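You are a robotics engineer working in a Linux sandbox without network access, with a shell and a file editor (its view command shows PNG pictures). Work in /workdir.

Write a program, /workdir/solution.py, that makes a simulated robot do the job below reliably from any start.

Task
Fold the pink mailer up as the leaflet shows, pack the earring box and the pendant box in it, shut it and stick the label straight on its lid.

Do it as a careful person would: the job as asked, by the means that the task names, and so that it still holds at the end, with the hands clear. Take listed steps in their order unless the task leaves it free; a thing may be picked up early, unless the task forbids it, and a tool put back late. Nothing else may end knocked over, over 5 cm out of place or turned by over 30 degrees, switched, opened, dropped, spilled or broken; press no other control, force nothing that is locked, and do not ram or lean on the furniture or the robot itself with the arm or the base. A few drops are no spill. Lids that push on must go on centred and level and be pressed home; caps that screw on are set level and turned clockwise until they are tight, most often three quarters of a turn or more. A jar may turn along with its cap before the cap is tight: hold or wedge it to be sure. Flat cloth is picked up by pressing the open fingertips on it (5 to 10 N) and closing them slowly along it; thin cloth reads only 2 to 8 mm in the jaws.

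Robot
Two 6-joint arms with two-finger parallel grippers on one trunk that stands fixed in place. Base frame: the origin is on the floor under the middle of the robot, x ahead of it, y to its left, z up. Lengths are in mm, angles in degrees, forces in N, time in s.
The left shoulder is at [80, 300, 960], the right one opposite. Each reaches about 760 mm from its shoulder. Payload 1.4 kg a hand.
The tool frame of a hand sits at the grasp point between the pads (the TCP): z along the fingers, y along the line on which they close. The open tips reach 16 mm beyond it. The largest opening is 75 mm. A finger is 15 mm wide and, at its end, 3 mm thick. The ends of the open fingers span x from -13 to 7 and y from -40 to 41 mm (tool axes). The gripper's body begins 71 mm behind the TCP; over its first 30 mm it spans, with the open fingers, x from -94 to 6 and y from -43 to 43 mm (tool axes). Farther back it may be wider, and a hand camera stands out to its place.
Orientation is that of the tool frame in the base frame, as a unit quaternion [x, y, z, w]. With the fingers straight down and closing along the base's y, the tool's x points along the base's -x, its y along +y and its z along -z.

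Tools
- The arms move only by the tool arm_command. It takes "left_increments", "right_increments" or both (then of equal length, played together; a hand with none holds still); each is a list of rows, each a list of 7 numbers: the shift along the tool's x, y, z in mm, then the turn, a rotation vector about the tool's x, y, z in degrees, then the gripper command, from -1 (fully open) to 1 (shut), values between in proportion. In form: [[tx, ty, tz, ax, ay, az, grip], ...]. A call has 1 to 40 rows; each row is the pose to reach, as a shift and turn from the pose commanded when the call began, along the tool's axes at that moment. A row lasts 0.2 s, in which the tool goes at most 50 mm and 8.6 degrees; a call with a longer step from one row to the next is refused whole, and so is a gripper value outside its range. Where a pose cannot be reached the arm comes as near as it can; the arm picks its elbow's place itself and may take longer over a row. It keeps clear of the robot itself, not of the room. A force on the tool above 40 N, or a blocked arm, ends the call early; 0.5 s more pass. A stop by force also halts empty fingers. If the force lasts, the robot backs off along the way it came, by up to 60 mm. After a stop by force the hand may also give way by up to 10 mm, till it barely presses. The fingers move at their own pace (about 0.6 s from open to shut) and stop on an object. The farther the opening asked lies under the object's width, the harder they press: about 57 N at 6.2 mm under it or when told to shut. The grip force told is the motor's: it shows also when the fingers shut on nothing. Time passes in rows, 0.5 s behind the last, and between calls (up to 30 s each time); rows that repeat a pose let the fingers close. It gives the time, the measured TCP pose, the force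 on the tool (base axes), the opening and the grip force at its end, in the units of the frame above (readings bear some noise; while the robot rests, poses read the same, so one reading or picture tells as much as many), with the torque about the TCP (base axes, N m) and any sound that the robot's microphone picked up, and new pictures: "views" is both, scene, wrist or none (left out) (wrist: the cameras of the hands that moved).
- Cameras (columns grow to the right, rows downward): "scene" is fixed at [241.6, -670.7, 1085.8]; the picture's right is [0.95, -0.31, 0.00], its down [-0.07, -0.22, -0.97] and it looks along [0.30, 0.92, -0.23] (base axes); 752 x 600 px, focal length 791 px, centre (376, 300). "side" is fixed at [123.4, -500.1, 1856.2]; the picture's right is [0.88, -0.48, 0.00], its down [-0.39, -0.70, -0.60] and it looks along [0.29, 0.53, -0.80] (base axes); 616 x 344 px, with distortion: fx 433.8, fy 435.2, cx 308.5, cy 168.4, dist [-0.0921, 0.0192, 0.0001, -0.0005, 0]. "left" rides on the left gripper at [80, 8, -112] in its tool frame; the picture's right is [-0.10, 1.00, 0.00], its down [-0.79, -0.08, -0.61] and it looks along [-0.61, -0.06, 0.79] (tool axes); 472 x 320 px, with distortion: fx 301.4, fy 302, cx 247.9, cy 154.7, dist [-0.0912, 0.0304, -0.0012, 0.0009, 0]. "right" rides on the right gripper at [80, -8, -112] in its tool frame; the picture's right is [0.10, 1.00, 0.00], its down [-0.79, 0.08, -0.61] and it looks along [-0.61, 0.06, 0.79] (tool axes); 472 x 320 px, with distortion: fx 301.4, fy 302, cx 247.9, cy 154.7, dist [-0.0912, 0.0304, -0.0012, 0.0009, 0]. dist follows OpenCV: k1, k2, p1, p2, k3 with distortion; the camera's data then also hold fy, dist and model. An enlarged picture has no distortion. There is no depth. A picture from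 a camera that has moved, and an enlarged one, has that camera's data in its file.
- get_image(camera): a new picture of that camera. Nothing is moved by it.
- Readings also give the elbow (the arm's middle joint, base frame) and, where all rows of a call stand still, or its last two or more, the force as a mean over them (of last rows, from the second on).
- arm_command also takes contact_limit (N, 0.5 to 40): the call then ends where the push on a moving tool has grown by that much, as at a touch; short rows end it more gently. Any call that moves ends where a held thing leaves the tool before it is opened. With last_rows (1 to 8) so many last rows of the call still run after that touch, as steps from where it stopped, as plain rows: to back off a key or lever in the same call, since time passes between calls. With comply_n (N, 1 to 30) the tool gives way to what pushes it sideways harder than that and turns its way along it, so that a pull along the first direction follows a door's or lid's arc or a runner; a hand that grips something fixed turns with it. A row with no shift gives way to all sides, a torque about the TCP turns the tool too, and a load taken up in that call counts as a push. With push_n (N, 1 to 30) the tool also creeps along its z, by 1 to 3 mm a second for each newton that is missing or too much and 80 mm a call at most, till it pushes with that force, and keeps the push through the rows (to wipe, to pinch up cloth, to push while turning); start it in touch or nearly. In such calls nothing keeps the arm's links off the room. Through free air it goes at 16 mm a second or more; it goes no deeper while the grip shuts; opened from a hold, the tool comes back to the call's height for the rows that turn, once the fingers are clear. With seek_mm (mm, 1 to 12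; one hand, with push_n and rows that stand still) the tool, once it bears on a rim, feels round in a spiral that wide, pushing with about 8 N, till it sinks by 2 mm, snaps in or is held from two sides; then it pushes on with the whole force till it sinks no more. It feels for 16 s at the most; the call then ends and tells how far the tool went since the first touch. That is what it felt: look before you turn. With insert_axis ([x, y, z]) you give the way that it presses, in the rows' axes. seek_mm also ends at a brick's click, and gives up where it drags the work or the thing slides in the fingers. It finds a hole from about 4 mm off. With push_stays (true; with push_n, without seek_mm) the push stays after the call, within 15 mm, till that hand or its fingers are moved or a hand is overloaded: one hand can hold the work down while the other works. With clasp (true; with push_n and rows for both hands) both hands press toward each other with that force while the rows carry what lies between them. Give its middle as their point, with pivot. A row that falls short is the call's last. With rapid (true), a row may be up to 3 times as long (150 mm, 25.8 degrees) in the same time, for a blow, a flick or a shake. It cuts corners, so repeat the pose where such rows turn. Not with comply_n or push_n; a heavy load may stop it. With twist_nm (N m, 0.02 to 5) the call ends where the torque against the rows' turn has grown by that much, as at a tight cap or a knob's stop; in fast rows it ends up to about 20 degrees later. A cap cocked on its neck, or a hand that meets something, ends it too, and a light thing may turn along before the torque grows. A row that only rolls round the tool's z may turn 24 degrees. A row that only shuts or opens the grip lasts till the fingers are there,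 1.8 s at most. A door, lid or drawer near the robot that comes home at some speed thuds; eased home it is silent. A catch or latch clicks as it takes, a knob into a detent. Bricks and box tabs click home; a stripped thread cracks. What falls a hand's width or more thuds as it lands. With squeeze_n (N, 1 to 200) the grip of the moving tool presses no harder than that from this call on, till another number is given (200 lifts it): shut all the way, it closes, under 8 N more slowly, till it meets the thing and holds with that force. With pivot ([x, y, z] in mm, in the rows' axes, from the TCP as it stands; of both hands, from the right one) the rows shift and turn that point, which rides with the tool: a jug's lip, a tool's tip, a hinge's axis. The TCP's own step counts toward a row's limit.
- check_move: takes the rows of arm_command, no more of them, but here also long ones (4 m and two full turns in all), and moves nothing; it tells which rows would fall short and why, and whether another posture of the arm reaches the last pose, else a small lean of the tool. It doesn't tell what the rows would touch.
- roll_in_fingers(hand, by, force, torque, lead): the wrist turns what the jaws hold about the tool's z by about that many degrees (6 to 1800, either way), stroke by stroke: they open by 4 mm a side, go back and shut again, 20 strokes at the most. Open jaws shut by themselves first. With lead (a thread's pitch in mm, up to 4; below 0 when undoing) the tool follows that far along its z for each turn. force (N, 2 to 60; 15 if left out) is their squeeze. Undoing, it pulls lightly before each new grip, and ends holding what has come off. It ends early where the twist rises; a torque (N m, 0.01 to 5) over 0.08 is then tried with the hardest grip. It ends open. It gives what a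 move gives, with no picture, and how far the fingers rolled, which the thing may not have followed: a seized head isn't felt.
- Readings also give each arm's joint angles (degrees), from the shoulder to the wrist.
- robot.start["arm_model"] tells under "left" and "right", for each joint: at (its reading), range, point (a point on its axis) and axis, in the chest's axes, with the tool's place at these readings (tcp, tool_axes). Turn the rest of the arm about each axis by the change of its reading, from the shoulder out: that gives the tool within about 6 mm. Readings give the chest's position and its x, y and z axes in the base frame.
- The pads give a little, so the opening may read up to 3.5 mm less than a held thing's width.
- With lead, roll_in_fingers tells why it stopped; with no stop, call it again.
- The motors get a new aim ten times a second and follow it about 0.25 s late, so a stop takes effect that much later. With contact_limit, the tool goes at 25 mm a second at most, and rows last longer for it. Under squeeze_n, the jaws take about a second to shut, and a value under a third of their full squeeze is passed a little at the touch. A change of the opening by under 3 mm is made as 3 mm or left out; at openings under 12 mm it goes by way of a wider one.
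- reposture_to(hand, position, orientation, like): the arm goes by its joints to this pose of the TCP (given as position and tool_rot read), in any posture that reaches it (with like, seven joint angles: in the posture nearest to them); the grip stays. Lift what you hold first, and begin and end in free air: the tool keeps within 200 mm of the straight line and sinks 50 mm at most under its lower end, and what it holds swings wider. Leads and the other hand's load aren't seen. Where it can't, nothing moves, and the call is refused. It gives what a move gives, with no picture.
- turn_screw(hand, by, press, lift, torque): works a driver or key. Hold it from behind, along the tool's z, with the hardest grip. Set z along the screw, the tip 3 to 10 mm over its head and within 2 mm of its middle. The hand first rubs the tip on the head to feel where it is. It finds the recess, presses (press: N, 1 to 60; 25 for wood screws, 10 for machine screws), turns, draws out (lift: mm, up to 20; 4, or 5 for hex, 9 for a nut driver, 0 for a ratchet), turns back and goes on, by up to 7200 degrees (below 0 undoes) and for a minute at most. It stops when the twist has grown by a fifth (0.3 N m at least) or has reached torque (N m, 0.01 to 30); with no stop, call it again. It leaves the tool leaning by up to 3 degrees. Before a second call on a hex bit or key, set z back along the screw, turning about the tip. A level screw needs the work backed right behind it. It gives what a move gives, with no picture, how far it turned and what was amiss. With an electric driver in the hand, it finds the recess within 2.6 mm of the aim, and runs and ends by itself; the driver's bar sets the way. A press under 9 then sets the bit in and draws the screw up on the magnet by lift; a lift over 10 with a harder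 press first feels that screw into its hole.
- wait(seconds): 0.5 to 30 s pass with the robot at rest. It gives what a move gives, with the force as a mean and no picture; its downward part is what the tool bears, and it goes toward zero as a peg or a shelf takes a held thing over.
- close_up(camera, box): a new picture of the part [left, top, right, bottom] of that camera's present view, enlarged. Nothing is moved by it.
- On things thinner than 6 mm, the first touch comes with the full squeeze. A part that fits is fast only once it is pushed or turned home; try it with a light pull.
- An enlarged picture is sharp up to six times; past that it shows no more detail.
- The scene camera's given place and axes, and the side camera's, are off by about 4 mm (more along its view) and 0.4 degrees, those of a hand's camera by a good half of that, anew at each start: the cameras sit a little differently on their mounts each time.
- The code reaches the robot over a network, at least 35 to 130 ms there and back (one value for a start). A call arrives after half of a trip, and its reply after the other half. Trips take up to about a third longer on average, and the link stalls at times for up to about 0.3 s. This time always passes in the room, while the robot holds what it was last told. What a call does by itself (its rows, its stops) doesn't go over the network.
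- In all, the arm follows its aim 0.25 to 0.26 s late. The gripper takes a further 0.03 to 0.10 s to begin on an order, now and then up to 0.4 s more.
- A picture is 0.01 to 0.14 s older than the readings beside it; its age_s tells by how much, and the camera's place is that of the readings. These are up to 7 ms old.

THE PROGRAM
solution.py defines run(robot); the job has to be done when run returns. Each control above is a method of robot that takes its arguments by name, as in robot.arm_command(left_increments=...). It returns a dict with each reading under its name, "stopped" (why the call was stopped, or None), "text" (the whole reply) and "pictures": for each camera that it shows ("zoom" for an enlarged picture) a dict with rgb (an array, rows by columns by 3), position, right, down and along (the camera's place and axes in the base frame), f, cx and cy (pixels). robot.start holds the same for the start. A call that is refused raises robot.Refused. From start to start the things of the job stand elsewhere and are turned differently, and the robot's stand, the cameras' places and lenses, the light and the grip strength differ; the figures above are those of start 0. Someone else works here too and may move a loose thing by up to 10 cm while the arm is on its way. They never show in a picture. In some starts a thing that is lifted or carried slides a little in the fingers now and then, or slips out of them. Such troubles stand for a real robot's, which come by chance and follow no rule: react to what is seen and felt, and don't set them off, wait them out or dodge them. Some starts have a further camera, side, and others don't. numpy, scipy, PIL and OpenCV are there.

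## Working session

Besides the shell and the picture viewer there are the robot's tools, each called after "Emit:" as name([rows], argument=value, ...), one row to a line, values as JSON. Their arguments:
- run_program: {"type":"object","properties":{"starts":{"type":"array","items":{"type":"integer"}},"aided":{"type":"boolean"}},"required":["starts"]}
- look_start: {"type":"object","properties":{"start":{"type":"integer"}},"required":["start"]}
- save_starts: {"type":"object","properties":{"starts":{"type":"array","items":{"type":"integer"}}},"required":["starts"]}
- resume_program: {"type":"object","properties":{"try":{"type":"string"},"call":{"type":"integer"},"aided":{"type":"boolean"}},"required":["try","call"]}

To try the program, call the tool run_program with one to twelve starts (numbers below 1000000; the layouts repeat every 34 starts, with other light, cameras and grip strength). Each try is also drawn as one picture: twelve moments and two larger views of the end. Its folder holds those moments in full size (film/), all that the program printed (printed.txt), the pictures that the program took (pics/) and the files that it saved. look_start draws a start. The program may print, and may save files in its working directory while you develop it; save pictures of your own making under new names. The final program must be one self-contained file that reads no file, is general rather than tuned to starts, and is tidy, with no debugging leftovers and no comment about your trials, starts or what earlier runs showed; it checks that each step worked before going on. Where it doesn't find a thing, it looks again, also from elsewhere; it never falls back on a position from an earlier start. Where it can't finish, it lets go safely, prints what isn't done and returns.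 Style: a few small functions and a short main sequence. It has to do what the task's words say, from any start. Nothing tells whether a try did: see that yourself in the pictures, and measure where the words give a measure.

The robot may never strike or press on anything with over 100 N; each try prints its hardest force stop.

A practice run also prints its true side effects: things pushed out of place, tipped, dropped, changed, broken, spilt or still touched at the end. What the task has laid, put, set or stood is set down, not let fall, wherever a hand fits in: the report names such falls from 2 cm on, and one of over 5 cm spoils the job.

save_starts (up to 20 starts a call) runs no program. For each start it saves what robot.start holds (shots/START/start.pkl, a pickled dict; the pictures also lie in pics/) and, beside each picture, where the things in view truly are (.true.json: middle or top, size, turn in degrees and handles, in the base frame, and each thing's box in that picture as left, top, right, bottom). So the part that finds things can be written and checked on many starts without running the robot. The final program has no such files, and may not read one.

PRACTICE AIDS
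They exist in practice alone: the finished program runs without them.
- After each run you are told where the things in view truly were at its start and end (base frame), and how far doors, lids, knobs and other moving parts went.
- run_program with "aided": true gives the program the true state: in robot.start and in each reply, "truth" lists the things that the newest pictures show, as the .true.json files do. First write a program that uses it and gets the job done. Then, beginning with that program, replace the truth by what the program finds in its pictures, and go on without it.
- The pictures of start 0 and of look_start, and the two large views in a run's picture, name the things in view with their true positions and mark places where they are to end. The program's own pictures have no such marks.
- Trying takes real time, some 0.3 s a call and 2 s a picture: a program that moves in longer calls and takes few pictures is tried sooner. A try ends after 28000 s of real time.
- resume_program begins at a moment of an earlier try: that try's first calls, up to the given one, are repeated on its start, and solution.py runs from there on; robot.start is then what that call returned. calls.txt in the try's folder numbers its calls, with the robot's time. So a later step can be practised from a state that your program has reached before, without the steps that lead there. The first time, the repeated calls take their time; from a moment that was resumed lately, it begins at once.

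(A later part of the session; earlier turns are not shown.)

Emit:
run_program(starts=[262,267,268,269,270,271,272,273,274,275,276,277], aided=true)

```text
start 262: the program ran to its end; ended at 1046 s after 404 calls; force stops 0; side effects: none; picture: runs/125_start262/film.png
truly, at the start (base frame, mm): pink mailer middle [486.0, -43.0, 741.0], turned 42.0 degrees; earring box middle [556.0, 199.0, 749.0], turned 174.0 degrees; pink mailer inside top [483.0, -40.0, 742.0], turned 42.0 degrees; pendant box middle [408.0, 251.0, 749.0], turned -147.0 degrees; label middle [465.0, -300.0, 802.0], turned -50.0 degrees; pink mailer left back ear middle [359.0, -51.0, 741.0], turned to 0.0 degrees (shut 90.0, open 0.0); pink mailer left inner wall middle [358.0, -157.0, 741.0], turned to -0.0 degrees (shut 90.0, open 0.0); pink mailer left wall top middle [381.0, -137.0, 741.0], turned to -0.0 degrees (shut 90.0, open 0.0); pink mailer left outer wall middle [404.0, -116.0, 741.0], turned to -0.0 degrees (shut 90.0, open 0.0); pink mailer left lid wing middle [309.0, 14.0, 741.0], turned to 0.0 degrees (shut 90.0, open 0.0); pink mailer tuck flap middle [330.0, 132.0, 741.0], turned to -0.0 degrees (shut 90.0, open 0.0); pink mailer back wall middle [433.0, 17.0, 741.0], turned to -0.0 degrees (shut 90.0, open 0.0); pink mailer left front ear middle [463.0, -168.0, 741.0], turned to -0.0 degrees (shut 90.0, open 0.0); pink mailer lid middle [380.0, 76.0, 741.0], turned to -0.0 degrees (shut 90.0, open 0.0); pink mailer right lid wing middle [449.0, 139.0, 741.0], turned to 0.0 degrees (shut 90.0, open 0.0); daisy clay bead middle [335.0, 320.0, 748.0], turned -90.0 degrees
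truly, at the end (base frame, mm): pink mailer middle [452.0, 1.0, 741.0], turned -79.0 degrees; earring box middle [446.0, 39.0, 751.0], turned 101.0 degrees; pink mailer inside top [456.0, 2.0, 742.0], turned -79.0 degrees; label middle [454.0, -22.0, 798.0], turned -79.0 degrees; daisy clay bead middle [335.0, 320.0, 748.0], turned -90.0 degrees; white clay bead middle [405.0, 320.0, 745.0], turned -90.0 degrees; label stand middle [466.0, -299.0, 771.0], turned -50.0 degrees; teal clay bead middle [475.0, 320.0, 745.0], turned -90.0 degrees; pink mailer left wall top middle [438.0, 79.0, 799.0], turned to 89.0 degrees (shut 90.0, open 0.0); pink clay bead middle [405.0, 380.0, 746.0], turned -90.0 degrees; pink mailer right wall top middle [467.0, -76.0, 799.0], turned to 89.1 degrees (shut 90.0, open 0.0); pink mailer right front ear middle [439.0, -81.0, 769.0], turned to 89.4 degrees (shut 90.0, open 0.0); pink mailer left front ear middle [409.0, 73.0, 769.0], turned to 89.4 degrees (shut 90.0, open 0.0); pink mailer left outer wall middle [437.0, 81.0, 770.0], turned to 89.5 degrees (shut 90.0, open 0.0); pink mailer left inner wall middle [438.0, 76.0, 771.0], turned to 90.3 degrees (shut 90.0, open 0.0); pink mailer left lid wing middle [439.0, 73.0, 775.0], turned to 90.4 degrees (shut 90.0, open 0.0)
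truly, parts that move: pink mailer left back ear turns from 90 (shut) to 0 (open) degrees: 0 at the start, 0 to 172 on the way, 89.5 at the end; pink mailer left inner wall turns from 90 (shut) to 0 (open) degrees: -0 at the start, -0 to 105 on the way, 90.3 at the end; pink mailer left wall top turns from 90 (shut) to 0 (open) degrees: -0 at the start, -0 to 101.6 on the way, 89 at the end; pink mailer left outer wall turns from 90 (shut) to 0 (open) degrees: -0 at the start, -0 to 90.4 on the way, 89.5 at the end; pink mailer left lid wing turns from 90 (shut) to 0 (open) degrees: 0 at the start, 0 to 172 on the way, 90.4 at the end; pink mailer tuck flap turns from 90 (shut) to 0 (open) degrees: -0 at the start, -0.9 to 127.3 on the way, 88.1 at the end; pink mailer back wall turns from 90 (shut) to 0 (open) degrees: -0 at the start, -1.2 to 91.4 on the way, 90.9 at the end; pink mailer left front ear turns from 90 (shut) to 0 (open) degrees: -0 at the start, -75.5 to 172.1 on the way, 89.4 at the end
404 DONE

start 267: the program ran to its end; ended at 1138 s after 444 calls; force stops 0; side effects: none; picture: runs/125_start267/film.png
truly, at the start (base frame, mm): pink mailer middle [480.0, 143.0, 741.0], turned -84.0 degrees; earring box middle [500.0, 354.0, 751.0], turned -122.0 degrees; pink mailer inside top [484.0, 144.0, 742.0], turned -84.0 degrees; pendant box middle [628.0, 347.0, 749.0], turned -169.0 degrees; label middle [713.0, -234.0, 802.0], turned -120.0 degrees; pink mailer left front ear middle [391.0, 234.0, 741.0], turned to -0.0 degrees (shut 90.0, open 0.0); pink mailer front wall middle [401.0, 134.0, 741.0], turned to -0.0 degrees (shut 90.0, open 0.0); pink mailer left outer wall middle [467.0, 253.0, 741.0], turned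 to -0.0 degrees (shut 90.0, open 0.0); pink mailer left wall top middle [464.0, 284.0, 741.0], turned to -0.0 degrees (shut 90.0, open 0.0); pink mailer left inner wall middle [460.0, 314.0, 741.0], turned to -0.0 degrees (shut 90.0, open 0.0); pink mailer right front ear middle [413.0, 34.0, 741.0], turned to -0.0 degrees (shut 90.0, open 0.0); pink mailer left back ear middle [546.0, 252.0, 741.0], turned to 0.0 degrees (shut 90.0, open 0.0); pink mailer back wall middle [559.0, 152.0, 741.0], turned to 0.0 degrees (shut 90.0, open 0.0); pink mailer right outer wall middle [492.0, 34.0, 741.0], turned to -0.0 degrees (shut 90.0, open 0.0); pink mailer right inner wall middle [499.0, -28.0, 741.0], turned to 0.0 degrees (shut 90.0, open 0.0); pink mailer right wall top middle [496.0, 3.0, 741.0], turned to 0.0 degrees (shut 90.0, open 0.0)
truly, at the end (base frame, mm): pink mailer middle [472.0, 67.0, 741.0], turned -64.0 degrees; earring box middle [452.0, 101.0, 751.0], turned -64.0 degrees; pink mailer inside top [476.0, 69.0, 742.0], turned -64.0 degrees; pendant box middle [483.0, 44.0, 751.0], turned -67.0 degrees; label middle [484.0, 45.0, 799.0], turned -64.0 degrees; pink mailer left wall top middle [438.0, 138.0, 799.0], turned to 89.4 degrees (shut 90.0, open 0.0); pink mailer left outer wall middle [437.0, 140.0, 770.0], turned to 89.5 degrees (shut 90.0, open 0.0); pink mailer left back ear middle [464.0, 150.0, 768.0], turned to 89.5 degrees (shut 90.0, open 0.0); pink mailer left inner wall middle [439.0, 136.0, 771.0], turned to 89.9 degrees (shut 90.0, open 0.0); pink mailer left lid wing middle [441.0, 132.0, 775.0], turned to 90.6 degrees (shut 90.0, open 0.0); pink mailer right front ear middle [480.0, -16.0, 769.0], turned to 89.4 degrees (shut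 90.0, open 0.0); pink mailer left front ear middle [412.0, 125.0, 769.0], turned to 89.4 degrees (shut 90.0, open 0.0); pink mailer right wall top middle [506.0, -4.0, 799.0], turned to 89.3 degrees (shut 90.0, open 0.0); daisy clay bead middle [535.0, 420.0, 748.0], turned -90.0 degrees; pink mailer right outer wall middle [507.0, -6.0, 770.0], turned to 89.5 degrees (shut 90.0, open 0.0); pink mailer right lid wing middle [504.0, 2.0, 775.0], turned to 89.1 degrees (shut 90.0, open 0.0)
truly, parts that move: pink mailer left front ear turns from 90 (shut) to 0 (open) degrees: -0 at the start, -74.9 to 172.1 on the way, 89.4 at the end; pink mailer front wall turns from 90 (shut) to 0 (open) degrees: -0 at the start, -0 to 162.6 on the way, 89.4 at the end; pink mailer left outer wall turns from 90 (shut) to 0 (open) degrees: -0 at the start, -0.4 to 90.4 on the way, 89.5 at the end; pink mailer left wall top turns from 90 (shut) to 0 (open) degrees: -0 at the start, -0.1 to 103.4 on the way, 89.4 at the end; pink mailer left inner wall turns from 90 (shut) to 0 (open) degrees: -0 at the start, -0 to 106 on the way, 89.9 at the end; pink mailer right front ear turns from 90 (shut) to 0 (open) degrees: -0 at the start, -74.9 to 172.1 on the way, 89.4 at the end; pink mailer left back ear turns from 90 (shut) to 0 (open) degrees: 0 at the start, 0 to 172 on the way, 89.5 at the end; pink mailer back wall turns from 90 (shut) to 0 (open) degrees: 0 at the start, -1.9 to 91.3 on the way, 90.9 at the end
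444 DONE

start 268: the program ran to its end; ended at 1106 s after 421 calls; force stops 0; side effects: none; picture: runs/125_start268/film.png
truly, at the start (base frame, mm): pink mailer middle [523.0, -67.0, 741.0], turned 62.0 degrees; earring box middle [315.0, 206.0, 749.0], turned 134.0 degrees; pink mailer inside top [519.0, -65.0, 742.0], turned 62.0 degrees; pendant box middle [408.0, 213.0, 749.0], turned -4.0 degrees; label middle [315.0, -288.0, 802.0], turned -97.0 degrees; label stand middle [317.0, -289.0, 771.0], turned -97.0 degrees; pen finial middle [375.0, 450.0, 747.0], turned -90.0 degrees; pink mailer left lid wing middle [338.0, -73.0, 741.0], turned to 0.0 degrees (shut 90.0, open 0.0); pink mailer left back ear middle [406.0, -118.0, 741.0], turned to 0.0 degrees (shut 90.0, open 0.0); brass spacer bead middle [375.0, 540.0, 744.0], turned -90.0 degrees; brass spacer bead middle [385.0, 380.0, 744.0], turned -90.0 degrees; pink mailer left inner wall middle [441.0, -218.0, 741.0], turned to -0.0 degrees (shut 90.0, open 0.0); pink mailer left wall top middle [456.0, -191.0, 741.0], turned to -0.0 degrees (shut 90.0, open 0.0); daisy clay bead middle [385.0, 320.0, 748.0], turned -90.0 degrees; pink mailer left outer wall middle [471.0, -163.0, 741.0], turned to -0.0 degrees (shut 90.0, open 0.0); pink mailer lid middle [383.0, 9.0, 741.0], turned to -0.0 degrees (shut 90.0, open 0.0)
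truly, at the end (base frame, mm): pink mailer middle [407.0, 43.0, 741.0], turned -77.0 degrees; earring box middle [401.0, 81.0, 751.0], turned -166.0 degrees; pink mailer inside top [411.0, 44.0, 742.0], turned -77.0 degrees; pendant box middle [415.0, 14.0, 751.0], turned 100.0 degrees; label middle [408.0, 20.0, 798.0], turned -77.0 degrees; label stand middle [317.0, -289.0, 771.0], turned -97.0 degrees; daisy clay bead middle [385.0, 320.0, 748.0], turned -90.0 degrees; brass spacer bead middle [385.0, 380.0, 744.0], turned -90.0 degrees; pink mailer left wall top middle [390.0, 120.0, 799.0], turned to 89.7 degrees (shut 90.0, open 0.0); white clay bead middle [455.0, 320.0, 745.0], turned -90.0 degrees; pink mailer right wall top middle [424.0, -34.0, 799.0], turned to 89.1 degrees (shut 90.0, open 0.0); pink mailer right front ear middle [396.0, -40.0, 769.0], turned to 89.4 degrees (shut 90.0, open 0.0); pink mailer left outer wall middle [390.0, 122.0, 770.0], turned to 89.5 degrees (shut 90.0, open 0.0); pink mailer left front ear middle [362.0, 114.0, 769.0], turned to 89.4 degrees (shut 90.0, open 0.0); pink mailer left inner wall middle [391.0, 117.0, 771.0], turned to 89.6 degrees (shut 90.0, open 0.0); pink mailer left lid wing middle [392.0, 114.0, 775.0], turned to 90.7 degrees (shut 90.0, open 0.0)
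truly, parts that move: pink mailer left lid wing turns from 90 (shut) to 0 (open) degrees: 0 at the start, 0 to 172.1 on the way, 90.7 at the end; pink mailer left back ear turns from 90 (shut) to 0 (open) degrees: 0 at the start, -1.6 to 172 on the way, 89.5 at the end; pink mailer left inner wall turns from 90 (shut) to 0 (open) degrees: -0 at the start, -0 to 104.1 on the way, 89.6 at the end; pink mailer left wall top turns from 90 (shut) to 0 (open) degrees: -0 at the start, -0 to 102.9 on the way, 89.7 at the end; pink mailer left outer wall turns from 90 (shut) to 0 (open) degrees: -0 at the start, -0.9 to 90.4 on the way, 89.5 at the end; pink mailer lid turns from 90 (shut) to 0 (open) degrees: -0 at the start, -36 to 91.4 on the way, 91.4 at the end; pink mailer right lid wing turns from 90 (shut) to 0 (open) degrees: 0 at the start, 0 to 172.1 on the way, 89 at the end; pink mailer back wall turns from 90 (shut) to 0 (open) degrees: -0 at the start, -1.6 to 91.7 on the way, 90.9 at the end
421 DONE

start 269: the program ran to its end; ended at 1038 s after 391 calls; force stops 0; side effects: none; picture: runs/125_start269/film.png
truly, at the start (base frame, mm): pink mailer middle [380.0, 211.0, 741.0], turned -128.0 degrees; earring box middle [524.0, 407.0, 749.0], turned 10.0 degrees; pink mailer inside top [383.0, 208.0, 742.0], turned -128.0 degrees; pendant box middle [601.0, 287.0, 749.0], turned 117.0 degrees; label middle [553.0, -107.0, 802.0], turned -121.0 degrees; pink mailer right inner wall middle [275.0, 75.0, 741.0], turned to -0.0 degrees (shut 90.0, open 0.0); pink mailer right wall top middle [293.0, 99.0, 741.0], turned to -0.0 degrees (shut 90.0, open 0.0); pink mailer front wall middle [317.0, 260.0, 741.0], turned to 0.0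 degrees (shut 90.0, open 0.0); pink mailer right outer wall middle [313.0, 124.0, 741.0], turned to -0.0 degrees (shut 90.0, open 0.0); pink mailer left front ear middle [380.0, 338.0, 741.0], turned to -0.0 degrees (shut 90.0, open 0.0); pink mailer right back ear middle [380.0, 83.0, 741.0], turned to 0.0 degrees (shut 90.0, open 0.0); pink mailer right front ear middle [257.0, 179.0, 741.0], turned to -0.0 degrees (shut 90.0, open 0.0); daisy clay bead middle [385.0, 470.0, 748.0], turned -90.0 degrees; pink mailer right lid wing middle [449.0, 38.0, 741.0], turned to 0.0 degrees (shut 90.0, open 0.0); pink mailer left outer wall middle [448.0, 298.0, 741.0], turned to -0.0 degrees (shut 90.0, open 0.0); pink mailer left wall top middle [467.0, 322.0, 741.0], turned to -0.0 degrees (shut 90.0, open 0.0)
truly, at the end (base frame, mm): pink mailer middle [392.0, 18.0, 741.0], turned -94.0 degrees; earring box middle [398.0, 53.0, 751.0], turned -94.0 degrees; pink mailer inside top [396.0, 17.0, 742.0], turned -94.0 degrees; pendant box middle [394.0, -14.0, 751.0], turned 85.0 degrees; label middle [391.0, -8.0, 798.0], turned -94.0 degrees; black clay slug middle [385.0, -320.0, 747.0], turned -90.0 degrees; pink mailer right wall top middle [387.0, -61.0, 799.0], turned to 88.1 degrees (shut 90.0, open 0.0); pink mailer left wall top middle [398.0, 96.0, 799.0], turned to 90.0 degrees (shut 90.0, open 0.0); pink mailer right front ear middle [358.0, -59.0, 769.0], turned to 89.4 degrees (shut 90.0, open 0.0); pink mailer left front ear middle [368.0, 98.0, 769.0], turned to 89.4 degrees (shut 90.0, open 0.0); pink mailer right outer wall middle [386.0, -63.0, 770.0], turned to 89.5 degrees (shut 90.0, open 0.0); pink mailer right inner wall middle [387.0, -58.0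, 771.0], turned to 91.2 degrees (shut 90.0, open 0.0); pink mailer right lid wing middle [387.0, -54.0, 775.0], turned to 91.1 degrees (shut 90.0, open 0.0); pink mailer left outer wall middle [398.0, 99.0, 770.0], turned to 89.5 degrees (shut 90.0, open 0.0); pink mailer left lid wing middle [397.0, 90.0, 775.0], turned to 89.0 degrees (shut 90.0, open 0.0); pink mailer left inner wall middle [397.0, 93.0, 771.0], turned to 89.3 degrees (shut 90.0, open 0.0)
truly, parts that move: pink mailer right inner wall turns from 90 (shut) to 0 (open) degrees: -0 at the start, -0 to 104.2 on the way, 91.2 at the end; pink mailer right wall top turns from 90 (shut) to 0 (open) degrees: -0 at the start, -0 to 103.2 on the way, 88.1 at the end; pink mailer front wall turns from 90 (shut) to 0 (open) degrees: 0 at the start, 0 to 164.1 on the way, 89.3 at the end; pink mailer right outer wall turns from 90 (shut) to 0 (open) degrees: -0 at the start, -1 to 90.4 on the way, 89.5 at the end; pink mailer left front ear turns from 90 (shut) to 0 (open) degrees: -0 at the start, -79 to 172.1 on the way, 89.4 at the end; pink mailer right back ear turns from 90 (shut) to 0 (open) degrees: 0 at the start, -2.4 to 172 on the way, 89.5 at the end; pink mailer right front ear turns from 90 (shut) to 0 (open) degrees: -0 at the start, -79 to 172.1 on the way, 89.4 at the end; pink mailer right lid wing turns from 90 (shut) to 0 (open) degrees: 0 at the start, 0 to 172.1 on the way, 91.1 at the end
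391 DONE

start 270: the program ran to its end; ended at 1081 s after 404 calls; force stops 0; side effects: none; picture: runs/125_start270/film.png
truly, at the start (base frame, mm): pink mailer middle [452.0, 23.0, 741.0], turned -75.0 degrees; earring box middle [407.0, 331.0, 749.0], turned 74.0 degrees; pink mailer inside top [456.0, 24.0, 742.0], turned -75.0 degrees; pendant box middle [513.0, 278.0, 749.0], turned 46.0 degrees; label middle [621.0, -153.0, 802.0], turned -105.0 degrees; pink mailer left inner wall middle [408.0, 190.0, 741.0], turned to -0.0 degrees (shut 90.0, open 0.0); pink mailer left wall top middle [416.0, 160.0, 741.0], turned to -0.0 degrees (shut 90.0, open 0.0); pink mailer front wall middle [375.0, 3.0, 741.0], turned to 0.0 degrees (shut 90.0, open 0.0); pink mailer right front ear middle [402.0, -94.0, 741.0], turned to -0.0 degrees (shut 90.0, open 0.0); pink mailer left outer wall middle [424.0, 130.0, 741.0], turned to -0.0 degrees (shut 90.0, open 0.0); pink mailer left front ear middle [351.0, 101.0, 741.0], turned to -0.0 degrees (shut 90.0, open 0.0); pink mailer left back ear middle [502.0, 141.0, 741.0], turned to 0.0 degrees (shut 90.0, open 0.0); daisy clay bead middle [435.0, 420.0, 748.0], turned -90.0 degrees; pink mailer right outer wall middle [480.0, -83.0, 741.0], turned to -0.0 degrees (shut 90.0, open 0.0); pink mailer right wall top middle [488.0, -113.0, 741.0], turned to -0.0 degrees (shut 90.0, open 0.0); white clay bead middle [505.0, 420.0, 745.0], turned -90.0 degrees
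truly, at the end (base frame, mm): pink mailer middle [391.0, 13.0, 741.0], turned -95.0 degrees; earring box middle [398.0, 50.0, 751.0], turned 85.0 degrees; pink mailer inside top [395.0, 12.0, 742.0], turned -95.0 degrees; pendant box middle [387.0, -13.0, 751.0], turned 83.0 degrees; label middle [392.0, -13.0, 798.0], turned -96.0 degrees; pink mailer right wall top middle [384.0, -66.0, 799.0], turned to 89.1 degrees (shut 90.0, open 0.0); pink mailer left wall top middle [398.0, 91.0, 799.0], turned to 88.4 degrees (shut 90.0, open 0.0); pink mailer left front ear middle [369.0, 93.0, 769.0], turned to 89.4 degrees (shut 90.0, open 0.0); pink mailer right front ear middle [355.0, -63.0, 769.0], turned to 89.4 degrees (shut 90.0, open 0.0); pink mailer right outer wall middle [384.0, -68.0, 770.0], turned to 89.5 degrees (shut 90.0, open 0.0); pink mailer right inner wall middle [384.0, -63.0, 771.0], turned to 90.2 degrees (shut 90.0, open 0.0); pink mailer right lid wing middle [384.0, -59.0, 775.0], turned to 90.7 degrees (shut 90.0, open 0.0); pink mailer left outer wall middle [398.0, 93.0, 770.0], turned to 89.5 degrees (shut 90.0, open 0.0); pink mailer left lid wing middle [397.0, 85.0, 775.0], turned to 89.0 degrees (shut 90.0, open 0.0); pink mailer left inner wall middle [398.0, 88.0, 771.0], turned to 90.9 degrees (shut 90.0, open 0.0); pink mailer right back ear middle [412.0, -68.0, 768.0], turned to 89.5 degrees (shut 90.0, open 0.0)
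truly, parts that move: pink mailer left inner wall turns from 90 (shut) to 0 (open) degrees: -0 at the start, -0 to 104.8 on the way, 90.9 at the end; pink mailer left wall top turns from 90 (shut) to 0 (open) degrees: -0 at the start, -0 to 102 on the way, 88.4 at the end; pink mailer front wall turns from 90 (shut) to 0 (open) degrees: 0 at the start, 0 to 163.6 on the way, 89.3 at the end; pink mailer right front ear turns from 90 (shut) to 0 (open) degrees: -0 at the start, -72.3 to 172.1 on the way, 89.4 at the end; pink mailer left outer wall turns from 90 (shut) to 0 (open) degrees: -0 at the start, -0.4 to 90.4 on the way, 89.5 at the end; pink mailer left front ear turns from 90 (shut) to 0 (open) degrees: -0 at the start, -72.3 to 172.1 on the way, 89.4 at the end; pink mailer left back ear turns from 90 (shut) to 0 (open) degrees: 0 at the start, -0.7 to 172 on the way, 89.5 at the end; pink mailer right outer wall turns from 90 (shut) to 0 (open) degrees: -0 at the start, -0 to 90.4 on the way, 89.5 at the end
404 DONE

start 271: the program ran to its end; ended at 1048 s after 402 calls; force stops 0; side effects: none; picture: runs/125_start271/film.png
truly, at the start (base frame, mm): pink mailer middle [355.0, -1.0, 741.0], turned -83.0 degrees; earring box middle [501.0, 211.0, 749.0], turned 154.0 degrees; pink mailer inside top [359.0, 0.0, 742.0], turned -83.0 degrees; pendant box middle [242.0, 188.0, 749.0], turned 52.0 degrees; label middle [467.0, -319.0, 802.0], turned -57.0 degrees; pink mailer right front ear middle [289.0, -110.0, 741.0], turned to -0.0 degrees (shut 90.0, open 0.0); pink mailer right outer wall middle [368.0, -110.0, 741.0], turned to -0.0 degrees (shut 90.0, open 0.0); pink mailer right wall top middle [372.0, -141.0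, 741.0], turned to -0.0 degrees (shut 90.0, open 0.0); pink mailer right inner wall middle [375.0, -172.0, 741.0], turned to -0.0 degrees (shut 90.0, open 0.0); pink mailer front wall middle [276.0, -10.0, 741.0], turned to 0.0 degrees (shut 90.0, open 0.0); pink mailer right back ear middle [445.0, -92.0, 741.0], turned to 0.0 degrees (shut 90.0, open 0.0); pink mailer left inner wall middle [335.0, 170.0, 741.0], turned to -0.0 degrees (shut 90.0, open 0.0); pink mailer left wall top middle [338.0, 139.0, 741.0], turned to -0.0 degrees (shut 90.0, open 0.0); pink mailer left outer wall middle [342.0, 108.0, 741.0], turned to -0.0 degrees (shut 90.0, open 0.0); pink mailer left front ear middle [265.0, 90.0, 741.0], turned to -0.0 degrees (shut 90.0, open 0.0); pink mailer back wall middle [435.0, 9.0, 741.0], turned to -0.0 degrees (shut 90.0, open 0.0)
truly, at the end (base frame, mm): pink mailer middle [389.0, 12.0, 741.0], turned -73.0 degrees; earring box middle [382.0, 50.0, 751.0], turned -74.0 degrees; pink mailer inside top [393.0, 14.0, 742.0], turned -73.0 degrees; pendant box middle [396.0, -16.0, 751.0], turned 106.0 degrees; label middle [398.0, -10.0, 799.0], turned -74.0 degrees; daisy clay bead middle [335.0, 320.0, 748.0], turned -90.0 degrees; white clay bead middle [405.0, 320.0, 745.0], turned -90.0 degrees; brass spacer bead middle [335.0, 380.0, 744.0], turned -90.0 degrees; pink mailer left wall top middle [367.0, 88.0, 799.0], turned to 88.0 degrees (shut 90.0, open 0.0); pink mailer left outer wall middle [366.0, 90.0, 770.0], turned to 89.5 degrees (shut 90.0, open 0.0); pink mailer right front ear middle [384.0, -71.0, 769.0], turned to 89.4 degrees (shut 90.0, open 0.0); pink mailer right wall top middle [412.0, -63.0, 799.0], turned to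 89.4 degrees (shut 90.0, open 0.0); pink clay bead middle [405.0, 380.0, 746.0], turned -90.0 degrees; pink mailer left inner wall middle [368.0, 85.0, 771.0], turned to 91.2 degrees (shut 90.0, open 0.0); pink mailer left lid wing middle [369.0, 82.0, 775.0], turned to 90.5 degrees (shut 90.0, open 0.0); pink mailer left front ear middle [339.0, 79.0, 769.0], turned to 89.4 degrees (shut 90.0, open 0.0)
truly, parts that move: pink mailer right front ear turns from 90 (shut) to 0 (open) degrees: -0 at the start, -76.5 to 172.1 on the way, 89.4 at the end; pink mailer right outer wall turns from 90 (shut) to 0 (open) degrees: -0 at the start, -0 to 90.4 on the way, 89.5 at the end; pink mailer right wall top turns from 90 (shut) to 0 (open) degrees: -0 at the start, -0 to 100.8 on the way, 89.4 at the end; pink mailer right inner wall turns from 90 (shut) to 0 (open) degrees: -0 at the start, -0 to 104.9 on the way, 89.9 at the end; pink mailer front wall turns from 90 (shut) to 0 (open) degrees: 0 at the start, 0 to 163.2 on the way, 89.4 at the end; pink mailer right back ear turns from 90 (shut) to 0 (open) degrees: 0 at the start, 0 to 172 on the way, 89.5 at the end; pink mailer left inner wall turns from 90 (shut) to 0 (open) degrees: -0 at the start, -0 to 104.2 on the way, 91.2 at the end; pink mailer left wall top turns from 90 (shut) to 0 (open) degrees: -0 at the start, -0 to 102.9 on the way, 88 at the end
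402 DONE

start 272: the program ran to its end; ended at 947 s after 363 calls; force stops 0; side effects: none; picture: runs/125_start272/film.png
truly, at the start (base frame, mm): pink mailer middle [469.0, 100.0, 741.0], turned -128.0 degrees; earring box middle [446.0, 298.0, 749.0], turned 168.0 degrees; pink mailer inside top [473.0, 98.0, 742.0], turned -128.0 degrees; pendant box middle [551.0, 358.0, 749.0], turned -48.0 degrees; label middle [582.0, -185.0, 802.0], turned -103.0 degrees; pink mailer right inner wall middle [363.0, -35.0, 741.0], turned to -0.0 degrees (shut 90.0, open 0.0); pink mailer right wall top middle [382.0, -11.0, 741.0], turned to -0.0 degrees (shut 90.0, open 0.0); pink mailer right front ear middle [346.0, 70.0, 741.0], turned to -0.0 degrees (shut 90.0, open 0.0); pink mailer right outer wall middle [401.0, 14.0, 741.0], turned to -0.0 degrees (shut 90.0, open 0.0); pink mailer right back ear middle [468.0, -27.0, 741.0], turned to 0.0 degrees (shut 90.0, open 0.0); pink mailer front wall middle [407.0, 150.0, 741.0], turned to 0.0 degrees (shut 90.0, open 0.0); pink mailer right lid wing middle [537.0, -73.0, 741.0], turned to 0.0 degrees (shut 90.0, open 0.0); pink mailer back wall middle [532.0, 51.0, 741.0], turned to -0.0 degrees (shut 90.0, open 0.0); daisy clay bead middle [485.0, 470.0, 748.0], turned -90.0 degrees; brass spacer bead middle [485.0, 530.0, 744.0], turned -90.0 degrees; pen finial middle [475.0, 600.0, 747.0], turned -90.0 degrees
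truly, at the end (base frame, mm): pink mailer middle [411.0, 3.0, 741.0], turned -79.0 degrees; earring box middle [404.0, 40.0, 751.0], turned 101.0 degrees; pink mailer inside top [415.0, 3.0, 742.0], turned -79.0 degrees; pendant box middle [419.0, -22.0, 751.0], turned -78.0 degrees; label middle [417.0, -21.0, 798.0], turned -79.0 degrees; pink mailer left wall top middle [395.0, 80.0, 799.0], turned to 87.1 degrees (shut 90.0, open 0.0); pink mailer right wall top middle [426.0, -75.0, 799.0], turned to 89.6 degrees (shut 90.0, open 0.0); pink mailer right front ear middle [398.0, -80.0, 769.0], turned to 89.4 degrees (shut 90.0, open 0.0); pink mailer left outer wall middle [395.0, 82.0, 770.0], turned to 89.5 degrees (shut 90.0, open 0.0); pink mailer left front ear middle [367.0, 74.0, 769.0], turned to 89.5 degrees (shut 90.0, open 0.0); pink mailer left inner wall middle [396.0, 77.0, 771.0], turned to 92.2 degrees (shut 90.0, open 0.0); pink mailer left lid wing middle [397.0, 73.0, 775.0], turned to 90.8 degrees (shut 90.0, open 0.0); pink mailer left back ear middle [423.0, 85.0, 768.0], turned to 89.5 degrees (shut 90.0, open 0.0); pink mailer right outer wall middle [427.0, -77.0, 770.0], turned to 89.5 degrees (shut 90.0, open 0.0); pink mailer right lid wing middle [425.0, -69.0, 775.0], turned to 89.0 degrees (shut 90.0, open 0.0); pink mailer right inner wall middle [426.0, -72.0, 771.0], turned to 89.7 degrees (shut 90.0, open 0.0)
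truly, parts that move: pink mailer right inner wall turns from 90 (shut) to 0 (open) degrees: -0 at the start, -0 to 104.8 on the way, 89.7 at the end; pink mailer right wall top turns from 90 (shut) to 0 (open) degrees: -0 at the start, -0 to 101.9 on the way, 89.6 at the end; pink mailer right front ear turns from 90 (shut) to 0 (open) degrees: -0 at the start, -79.5 to 172.1 on the way, 89.4 at the end; pink mailer right outer wall turns from 90 (shut) to 0 (open) degrees: -0 at the start, -0.9 to 90.4 on the way, 89.5 at the end; pink mailer right back ear turns from 90 (shut) to 0 (open) degrees: 0 at the start, -0.7 to 172 on the way, 89.5 at the end; pink mailer front wall turns from 90 (shut) to 0 (open) degrees: 0 at the start, 0 to 164.3 on the way, 89.4 at the end; pink mailer right lid wing turns from 90 (shut) to 0 (open) degrees: 0 at the start, 0 to 172.1 on the way, 89 at the end; pink mailer back wall turns from 90 (shut) to 0 (open) degrees: -0 at the start, -1.1 to 92.1 on the way, 91 at the end
363 DONE

start 273: the program ran to its end; ended at 1041 s after 396 calls; force stops 0; side effects: none; picture: runs/125_start273/film.png
truly, at the start (base frame, mm): pink mailer middle [444.0, -70.0, 741.0], turned -95.0 degrees; earring box middle [663.0, 160.0, 749.0], turned -19.0 degrees; pink mailer inside top [448.0, -70.0, 742.0], turned -95.0 degrees; pendant box middle [626.0, 81.0, 749.0], turned -97.0 degrees; label middle [622.0, -351.0, 802.0], turned -125.0 degrees; pink mailer right front ear middle [357.0, -163.0, 741.0], turned to -0.0 degrees (shut 90.0, open 0.0); pink mailer left front ear middle [376.0, 38.0, 741.0], turned to -0.0 degrees (shut 90.0, open 0.0); pink mailer right wall top middle [431.0, -210.0, 741.0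], turned to -0.0 degrees (shut 90.0, open 0.0); pink mailer right inner wall middle [429.0, -241.0, 741.0], turned to -0.0 degrees (shut 90.0, open 0.0); pink mailer right outer wall middle [434.0, -179.0, 741.0], turned to -0.0 degrees (shut 90.0, open 0.0); pink mailer left wall top middle [457.0, 71.0, 741.0], turned to -0.0 degrees (shut 90.0, open 0.0); pink mailer left inner wall middle [460.0, 101.0, 741.0], turned to -0.0 degrees (shut 90.0, open 0.0); pink mailer left outer wall middle [455.0, 40.0, 741.0], turned to -0.0 degrees (shut 90.0, open 0.0); pink mailer front wall middle [365.0, -62.0, 741.0], turned to 0.0 degrees (shut 90.0, open 0.0); pink mailer right back ear middle [513.0, -177.0, 741.0], turned to 0.0 degrees (shut 90.0, open 0.0); pink mailer left back ear middle [532.0, 23.0, 741.0], turned to 0.0 degrees (shut 90.0, open 0.0)
truly, at the end (base frame, mm): pink mailer middle [406.0, 16.0, 741.0], turned -106.0 degrees; earring box middle [413.0, 49.0, 751.0], turned -15.0 degrees; pink mailer inside top [410.0, 15.0, 742.0], turned -106.0 degrees; pendant box middle [396.0, -14.0, 751.0], turned -109.0 degrees; label middle [404.0, -7.0, 798.0], turned -107.0 degrees; pink mailer right wall top middle [384.0, -59.0, 799.0], turned to 88.6 degrees (shut 90.0, open 0.0); pink mailer right outer wall middle [384.0, -62.0, 770.0], turned to 89.5 degrees (shut 90.0, open 0.0); pink mailer left front ear middle [400.0, 100.0, 769.0], turned to 89.4 degrees (shut 90.0, open 0.0); pink mailer left wall top middle [428.0, 92.0, 799.0], turned to 88.7 degrees (shut 90.0, open 0.0); pink mailer right front ear middle [356.0, -51.0, 769.0], turned to 89.4 degrees (shut 90.0, open 0.0); pink mailer right inner wall middle [385.0, -57.0, 771.0], turned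 to 90.7 degrees (shut 90.0, open 0.0); pink mailer right lid wing middle [386.0, -53.0, 775.0], turned to 90.7 degrees (shut 90.0, open 0.0); daisy clay bead middle [485.0, 270.0, 748.0], turned -90.0 degrees; pink mailer right back ear middle [412.0, -67.0, 768.0], turned to 89.5 degrees (shut 90.0, open 0.0); pink mailer left outer wall middle [428.0, 94.0, 770.0], turned to 89.5 degrees (shut 90.0, open 0.0); pink mailer left lid wing middle [426.0, 86.0, 775.0], turned to 89.0 degrees (shut 90.0, open 0.0)
truly, parts that move: pink mailer right front ear turns from 90 (shut) to 0 (open) degrees: -0 at the start, -76.1 to 172.1 on the way, 89.4 at the end; pink mailer left front ear turns from 90 (shut) to 0 (open) degrees: -0 at the start, -76.1 to 172.1 on the way, 89.4 at the end; pink mailer right wall top turns from 90 (shut) to 0 (open) degrees: -0 at the start, -0 to 101.8 on the way, 88.6 at the end; pink mailer right inner wall turns from 90 (shut) to 0 (open) degrees: -0 at the start, -0 to 105.3 on the way, 90.7 at the end; pink mailer right outer wall turns from 90 (shut) to 0 (open) degrees: -0 at the start, -0.3 to 90.4 on the way, 89.5 at the end; pink mailer left wall top turns from 90 (shut) to 0 (open) degrees: -0 at the start, -0 to 100.9 on the way, 88.7 at the end; pink mailer left inner wall turns from 90 (shut) to 0 (open) degrees: -0 at the start, -0 to 104.9 on the way, 90.6 at the end; pink mailer left outer wall turns from 90 (shut) to 0 (open) degrees: -0 at the start, -0.1 to 90.4 on the way, 89.5 at the end
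396 DONE

start 274: the program ran to its end; ended at 978 s after 376 calls; force stops 0; side effects: none; picture: runs/125_start274/film.png
truly, at the start (base frame, mm): pink mailer middle [392.0, -14.0, 741.0], turned -72.0 degrees; earring box middle [458.0, 164.0, 749.0], turned -29.0 degrees; pink mailer inside top [395.0, -13.0, 742.0], turned -72.0 degrees; pendant box middle [578.0, 147.0, 751.0], turned -121.0 degrees; label middle [527.0, -309.0, 802.0], turned -105.0 degrees; pink mailer left inner wall middle [337.0, 149.0, 741.0], turned to -0.0 degrees (shut 90.0, open 0.0); pink mailer right front ear middle [349.0, -134.0, 741.0], turned to -0.0 degrees (shut 90.0, open 0.0); pink mailer left wall top middle [347.0, 120.0, 741.0], turned to -0.0 degrees (shut 90.0, open 0.0); daisy clay bead middle [385.0, 270.0, 748.0], turned -90.0 degrees; pink mailer front wall middle [316.0, -39.0, 741.0], turned to 0.0 degrees (shut 90.0, open 0.0); pink mailer left outer wall middle [357.0, 90.0, 741.0], turned to 0.0 degrees (shut 90.0, open 0.0); pink mailer left back ear middle [434.0, 106.0, 741.0], turned to 0.0 degrees (shut 90.0, open 0.0); pink mailer right outer wall middle [426.0, -118.0, 741.0], turned to -0.0 degrees (shut 90.0, open 0.0); pink mailer right wall top middle [436.0, -148.0, 741.0], turned to -0.0 degrees (shut 90.0, open 0.0); white clay bead middle [455.0, 270.0, 745.0], turned -90.0 degrees; pink mailer left front ear middle [286.0, 57.0, 741.0], turned to -0.0 degrees (shut 90.0, open 0.0)
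truly, at the end (base frame, mm): pink mailer middle [396.0, 3.0, 741.0], turned -95.0 degrees; earring box middle [400.0, 41.0, 751.0], turned 85.0 degrees; pink mailer inside top [400.0, 3.0, 742.0], turned -95.0 degrees; pendant box middle [392.0, -27.0, 751.0], turned -97.0 degrees; label middle [398.0, -19.0, 798.0], turned -96.0 degrees; daisy clay bead middle [385.0, 270.0, 748.0], turned -90.0 degrees; brass spacer bead middle [385.0, 330.0, 744.0], turned -90.0 degrees; pink mailer right wall top middle [390.0, -75.0, 799.0], turned to 89.1 degrees (shut 90.0, open 0.0); pink mailer left wall top middle [403.0, 81.0, 799.0], turned to 88.5 degrees (shut 90.0, open 0.0); white clay bead middle [455.0, 270.0, 745.0], turned -90.0 degrees; pink mailer left front ear middle [374.0, 84.0, 769.0], turned to 89.4 degrees (shut 90.0, open 0.0); pink mailer right front ear middle [361.0, -73.0, 769.0], turned to 89.4 degrees (shut 90.0, open 0.0); pink mailer right outer wall middle [390.0, -78.0, 770.0], turned to 89.5 degrees (shut 90.0, open 0.0); pink mailer right inner wall middle [390.0, -73.0, 771.0], turned to 90.2 degrees (shut 90.0, open 0.0); pink mailer right lid wing middle [390.0, -69.0, 775.0], turned to 90.7 degrees (shut 90.0, open 0.0); pink mailer left outer wall middle [403.0, 84.0, 770.0], turned to 89.5 degrees (shut 90.0, open 0.0)
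truly, parts that move: pink mailer left inner wall turns from 90 (shut) to 0 (open) degrees: -0 at the start, -0 to 105.1 on the way, 90.8 at the end; pink mailer right front ear turns from 90 (shut) to 0 (open) degrees: -0 at the start, -79.4 to 172.1 on the way, 89.4 at the end; pink mailer left wall top turns from 90 (shut) to 0 (open) degrees: -0 at the start, -0 to 103 on the way, 88.5 at the end; pink mailer front wall turns from 90 (shut) to 0 (open) degrees: 0 at the start, 0 to 164.2 on the way, 89.4 at the end; pink mailer left outer wall turns from 90 (shut) to 0 (open) degrees: 0 at the start, -1 to 90.4 on the way, 89.5 at the end; pink mailer left back ear turns from 90 (shut) to 0 (open) degrees: 0 at the start, -1.8 to 172 on the way, 89.5 at the end; pink mailer right outer wall turns from 90 (shut) to 0 (open) degrees: -0 at the start, -0 to 90.4 on the way, 89.5 at the end; pink mailer right wall top turns from 90 (shut) to 0 (open) degrees: -0 at the start, -0 to 100.9 on the way, 89.1 at the end
376 DONE

start 275: the program ran to its end; ended at 993 s after 375 calls; force stops 0; side effects: none; picture: runs/125_start275/film.png
truly, at the start (base frame, mm): pink mailer middle [428.0, -49.0, 741.0], turned 23.0 degrees; earring box middle [516.0, 227.0, 749.0], turned 13.0 degrees; pink mailer inside top [427.0, -45.0, 742.0], turned 23.0 degrees; pendant box middle [652.0, 167.0, 749.0], turned -1.0 degrees; label middle [373.0, -309.0, 802.0], turned -104.0 degrees; pink mailer left wall top middle [298.0, -103.0, 741.0], turned to -0.0 degrees (shut 90.0, open 0.0); pink mailer left outer wall middle [327.0, -91.0, 741.0], turned to -0.0 degrees (shut 90.0, open 0.0); pink mailer left inner wall middle [270.0, -115.0, 741.0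], turned to -0.0 degrees (shut 90.0, open 0.0); pink mailer left front ear middle [366.0, -160.0, 741.0], turned to -0.0 degrees (shut 90.0, open 0.0); brass spacer bead middle [425.0, 540.0, 744.0], turned -90.0 degrees; pink mailer left back ear middle [305.0, -15.0, 741.0], turned to 0.0 degrees (shut 90.0, open 0.0); pen finial middle [425.0, 450.0, 747.0], turned -90.0 degrees; pink mailer front wall middle [459.0, -122.0, 741.0], turned to 0.0 degrees (shut 90.0, open 0.0); pink mailer back wall middle [398.0, 25.0, 741.0], turned to -0.0 degrees (shut 90.0, open 0.0); pink mailer left lid wing middle [280.0, 63.0, 741.0], turned to 0.0 degrees (shut 90.0, open 0.0); brass spacer bead middle [435.0, 380.0, 744.0], turned -90.0 degrees
truly, at the end (base frame, mm): pink mailer middle [391.0, 41.0, 741.0], turned -82.0 degrees; earring box middle [388.0, 78.0, 751.0], turned 96.0 degrees; pink mailer inside top [395.0, 42.0, 742.0], turned -82.0 degrees; pendant box middle [395.0, 14.0, 751.0], turned 95.0 degrees; label middle [396.0, 18.0, 798.0], turned -83.0 degrees; label stand middle [375.0, -309.0, 771.0], turned -104.0 degrees; daisy clay bead middle [435.0, 320.0, 748.0], turned -90.0 degrees; pink mailer left wall top middle [381.0, 119.0, 799.0], turned to 89.2 degrees (shut 90.0, open 0.0); pink mailer right wall top middle [402.0, -37.0, 799.0], turned to 88.5 degrees (shut 90.0, open 0.0); pink mailer right front ear middle [373.0, -41.0, 769.0], turned to 89.4 degrees (shut 90.0, open 0.0); pink mailer left front ear middle [352.0, 115.0, 769.0], turned to 89.4 degrees (shut 90.0, open 0.0); pink mailer left outer wall middle [381.0, 122.0, 770.0], turned to 89.5 degrees (shut 90.0, open 0.0); pink mailer left inner wall middle [381.0, 116.0, 771.0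], turned to 90.1 degrees (shut 90.0, open 0.0); pink mailer left lid wing middle [382.0, 113.0, 775.0], turned to 90.7 degrees (shut 90.0, open 0.0); brass spacer bead middle [435.0, 380.0, 744.0], turned -90.0 degrees; pink mailer right outer wall middle [402.0, -39.0, 770.0], turned to 89.5 degrees (shut 90.0, open 0.0)
truly, parts that move: pink mailer left wall top turns from 90 (shut) to 0 (open) degrees: -0 at the start, -0 to 103 on the way, 89.2 at the end; pink mailer left outer wall turns from 90 (shut) to 0 (open) degrees: -0 at the start, -0.4 to 90.4 on the way, 89.5 at the end; pink mailer left inner wall turns from 90 (shut) to 0 (open) degrees: -0 at the start, -0 to 104.7 on the way, 90.1 at the end; pink mailer left front ear turns from 90 (shut) to 0 (open) degrees: -0 at the start, -79 to 172.1 on the way, 89.4 at the end; pink mailer left back ear turns from 90 (shut) to 0 (open) degrees: 0 at the start, 0 to 172 on the way, 89.5 at the end; pink mailer front wall turns from 90 (shut) to 0 (open) degrees: 0 at the start, 0 to 164.1 on the way, 89.3 at the end; pink mailer back wall turns from 90 (shut) to 0 (open) degrees: -0 at the start, -0.9 to 91.4 on the way, 91 at the end; pink mailer left lid wing turns from 90 (shut) to 0 (open) degrees: 0 at the start, 0 to 172.1 on the way, 90.7 at the end
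375 DONE

start 276: the program ran to its end; ended at 1065 s after 402 calls; force stops 0; side effects: none; picture: runs/125_start276/film.png
truly, at the start (base frame, mm): pink mailer middle [448.0, 54.0, 741.0], turned -114.0 degrees; earring box middle [450.0, 297.0, 749.0], turned -178.0 degrees; pink mailer inside top [452.0, 52.0, 742.0], turned -114.0 degrees; pendant box middle [632.0, 194.0, 749.0], turned -37.0 degrees; label middle [626.0, -235.0, 802.0], turned -111.0 degrees; pink mailer front wall middle [376.0, 87.0, 741.0], turned to 0.0 degrees (shut 90.0, open 0.0); pink mailer left front ear middle [419.0, 178.0, 741.0], turned to -0.0 degrees (shut 90.0, open 0.0); pink mailer right front ear middle [335.0, -5.0, 741.0], turned to -0.0 degrees (shut 90.0, open 0.0); pink mailer right inner wall middle [377.0, -103.0, 741.0], turned to -0.0 degrees (shut 90.0, open 0.0); pink mailer right wall top middle [390.0, -75.0, 741.0], turned to -0.0 degrees (shut 90.0, open 0.0); pink mailer left outer wall middle [494.0, 154.0, 741.0], turned to -0.0 degrees (shut 90.0, open 0.0); pink mailer right outer wall middle [403.0, -46.0, 741.0], turned to -0.0 degrees (shut 90.0, open 0.0); pink mailer left wall top middle [507.0, 183.0, 741.0], turned to -0.0 degrees (shut 90.0, open 0.0); pink mailer left inner wall middle [519.0, 210.0, 741.0], turned to -0.0 degrees (shut 90.0, open 0.0); pink mailer back wall middle [521.0, 21.0, 741.0], turned to -0.0 degrees (shut 90.0, open 0.0); pink mailer right back ear middle [478.0, -70.0, 741.0], turned to 0.0 degrees (shut 90.0, open 0.0)
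truly, at the end (base frame, mm): pink mailer middle [449.0, 1.0, 741.0], turned -105.0 degrees; earring box middle [457.0, 34.0, 751.0], turned 75.0 degrees; pink mailer inside top [452.0, -1.0, 742.0], turned -105.0 degrees; pendant box middle [438.0, -28.0, 751.0], turned -104.0 degrees; label middle [446.0, -24.0, 798.0], turned -106.0 degrees; pink mailer right wall top middle [428.0, -76.0, 799.0], turned to 89.2 degrees (shut 90.0, open 0.0); pink mailer left front ear middle [441.0, 84.0, 769.0], turned to 89.4 degrees (shut 90.0, open 0.0); pink mailer left wall top middle [469.0, 77.0, 799.0], turned to 88.9 degrees (shut 90.0, open 0.0); pink mailer right outer wall middle [428.0, -78.0, 770.0], turned to 89.5 degrees (shut 90.0, open 0.0); pink mailer right front ear middle [400.0, -68.0, 769.0], turned to 89.4 degrees (shut 90.0, open 0.0); pink mailer right inner wall middle [429.0, -73.0, 771.0], turned to 90.1 degrees (shut 90.0, open 0.0); pink mailer right lid wing middle [430.0, -69.0, 775.0], turned to 90.7 degrees (shut 90.0, open 0.0); pink mailer right back ear middle [456.0, -83.0, 768.0], turned to 89.5 degrees (shut 90.0, open 0.0); daisy clay bead middle [485.0, 370.0, 748.0], turned -90.0 degrees; pink mailer left outer wall middle [469.0, 79.0, 770.0], turned to 89.5 degrees (shut 90.0, open 0.0); pink mailer left lid wing middle [467.0, 71.0, 775.0], turned to 89.0 degrees (shut 90.0, open 0.0)
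truly, parts that move: pink mailer front wall turns from 90 (shut) to 0 (open) degrees: 0 at the start, 0 to 163.6 on the way, 89.3 at the end; pink mailer left front ear turns from 90 (shut) to 0 (open) degrees: -0 at the start, -77.6 to 172.1 on the way, 89.4 at the end; pink mailer right front ear turns from 90 (shut) to 0 (open) degrees: -0 at the start, -77.6 to 172.1 on the way, 89.4 at the end; pink mailer right inner wall turns from 90 (shut) to 0 (open) degrees: -0 at the start, -0 to 104.6 on the way, 90.1 at the end; pink mailer right wall top turns from 90 (shut) to 0 (open) degrees: -0 at the start, -0 to 101.2 on the way, 89.2 at the end; pink mailer left outer wall turns from 90 (shut) to 0 (open) degrees: -0 at the start, -0 to 90.4 on the way, 89.5 at the end; pink mailer right outer wall turns from 90 (shut) to 0 (open) degrees: -0 at the start, -0.7 to 90.4 on the way, 89.5 at the end; pink mailer left wall top turns from 90 (shut) to 0 (open) degrees: -0 at the start, -0 to 100.5 on the way, 88.9 at the end
402 DONE

start 277: the program ran to its end; ended at 944 s after 363 calls; force stops 0; side effects: none; picture: runs/125_start277/film.png
truly, at the start (base frame, mm): pink mailer middle [402.0, 154.0, 741.0], turned -75.0 degrees; earring box middle [607.0, 253.0, 751.0], turned -101.0 degrees; pink mailer inside top [406.0, 155.0, 742.0], turned -75.0 degrees; pendant box middle [456.0, 399.0, 749.0], turned -119.0 degrees; label middle [558.0, -187.0, 802.0], turned -103.0 degrees; pink mailer left inner wall middle [357.0, 321.0, 741.0], turned to 0.0 degrees (shut 90.0, open 0.0); pink mailer left wall top middle [365.0, 291.0, 741.0], turned to 0.0 degrees (shut 90.0, open 0.0); pink mailer left outer wall middle [373.0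, 261.0, 741.0], turned to -0.0 degrees (shut 90.0, open 0.0); pink mailer right front ear middle [352.0, 37.0, 741.0], turned to -0.0 degrees (shut 90.0, open 0.0); pink mailer left back ear middle [451.0, 272.0, 741.0], turned to 0.0 degrees (shut 90.0, open 0.0); daisy clay bead middle [435.0, 470.0, 748.0], turned -90.0 degrees; pink mailer left front ear middle [300.0, 231.0, 741.0], turned to -0.0 degrees (shut 90.0, open 0.0); white clay bead middle [505.0, 470.0, 745.0], turned -90.0 degrees; pink mailer right inner wall middle [446.0, -12.0, 741.0], turned to -0.0 degrees (shut 90.0, open 0.0); pink mailer right wall top middle [438.0, 18.0, 741.0], turned to -0.0 degrees (shut 90.0, open 0.0); pink mailer left lid wing middle [532.0, 287.0, 741.0], turned to 0.0 degrees (shut 90.0, open 0.0)
truly, at the end (base frame, mm): pink mailer middle [425.0, 2.0, 741.0], turned -81.0 degrees; earring box middle [420.0, 39.0, 751.0], turned -81.0 degrees; pink mailer inside top [429.0, 2.0, 742.0], turned -81.0 degrees; pendant box middle [428.0, -30.0, 751.0], turned -85.0 degrees; label middle [433.0, -23.0, 798.0], turned -81.0 degrees; black clay slug middle [435.0, -320.0, 747.0], turned -90.0 degrees; pink mailer left wall top middle [412.0, 79.0, 799.0], turned to 87.6 degrees (shut 90.0, open 0.0); pink mailer right wall top middle [438.0, -76.0, 799.0], turned to 89.7 degrees (shut 90.0, open 0.0); pink mailer left front ear middle [384.0, 74.0, 769.0], turned to 89.4 degrees (shut 90.0, open 0.0); pink mailer right front ear middle [409.0, -81.0, 769.0], turned to 89.4 degrees (shut 90.0, open 0.0); pink mailer left outer wall middle [412.0, 82.0, 770.0], turned to 89.5 degrees (shut 90.0, open 0.0); pink mailer left inner wall middle [413.0, 77.0, 771.0],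 turned to 91.6 degrees (shut 90.0, open 0.0); pink mailer left lid wing middle [413.0, 73.0, 775.0], turned to 90.8 degrees (shut 90.0, open 0.0); white clay slug middle [435.0, -385.0, 747.0], turned -90.0 degrees; pink mailer right outer wall middle [438.0, -78.0, 770.0], turned to 89.5 degrees (shut 90.0, open 0.0); pink mailer left back ear middle [440.0, 84.0, 768.0], turned to 89.5 degrees (shut 90.0, open 0.0)
truly, parts that move: pink mailer left inner wall turns from 90 (shut) to 0 (open) degrees: 0 at the start, 0 to 105 on the way, 91.6 at the end; pink mailer left wall top turns from 90 (shut) to 0 (open) degrees: 0 at the start, 0 to 101.4 on the way, 87.6 at the end; pink mailer left outer wall turns from 90 (shut) to 0 (open) degrees: -0 at the start, -0 to 90.4 on the way, 89.5 at the end; pink mailer right front ear turns from 90 (shut) to 0 (open) degrees: -0 at the start, -75.6 to 172.1 on the way, 89.4 at the end; pink mailer left back ear turns from 90 (shut) to 0 (open) degrees: 0 at the start, 0 to 172 on the way, 89.5 at the end; pink mailer left front ear turns from 90 (shut) to 0 (open) degrees: -0 at the start, -75.6 to 172.1 on the way, 89.4 at the end; pink mailer right inner wall turns from 90 (shut) to 0 (open) degrees: -0 at the start, -0 to 104.9 on the way, 89.6 at the end; pink mailer right wall top turns from 90 (shut) to 0 (open) degrees: -0 at the start, -0 to 102.1 on the way, 89.7 at the end
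363 DONE
```

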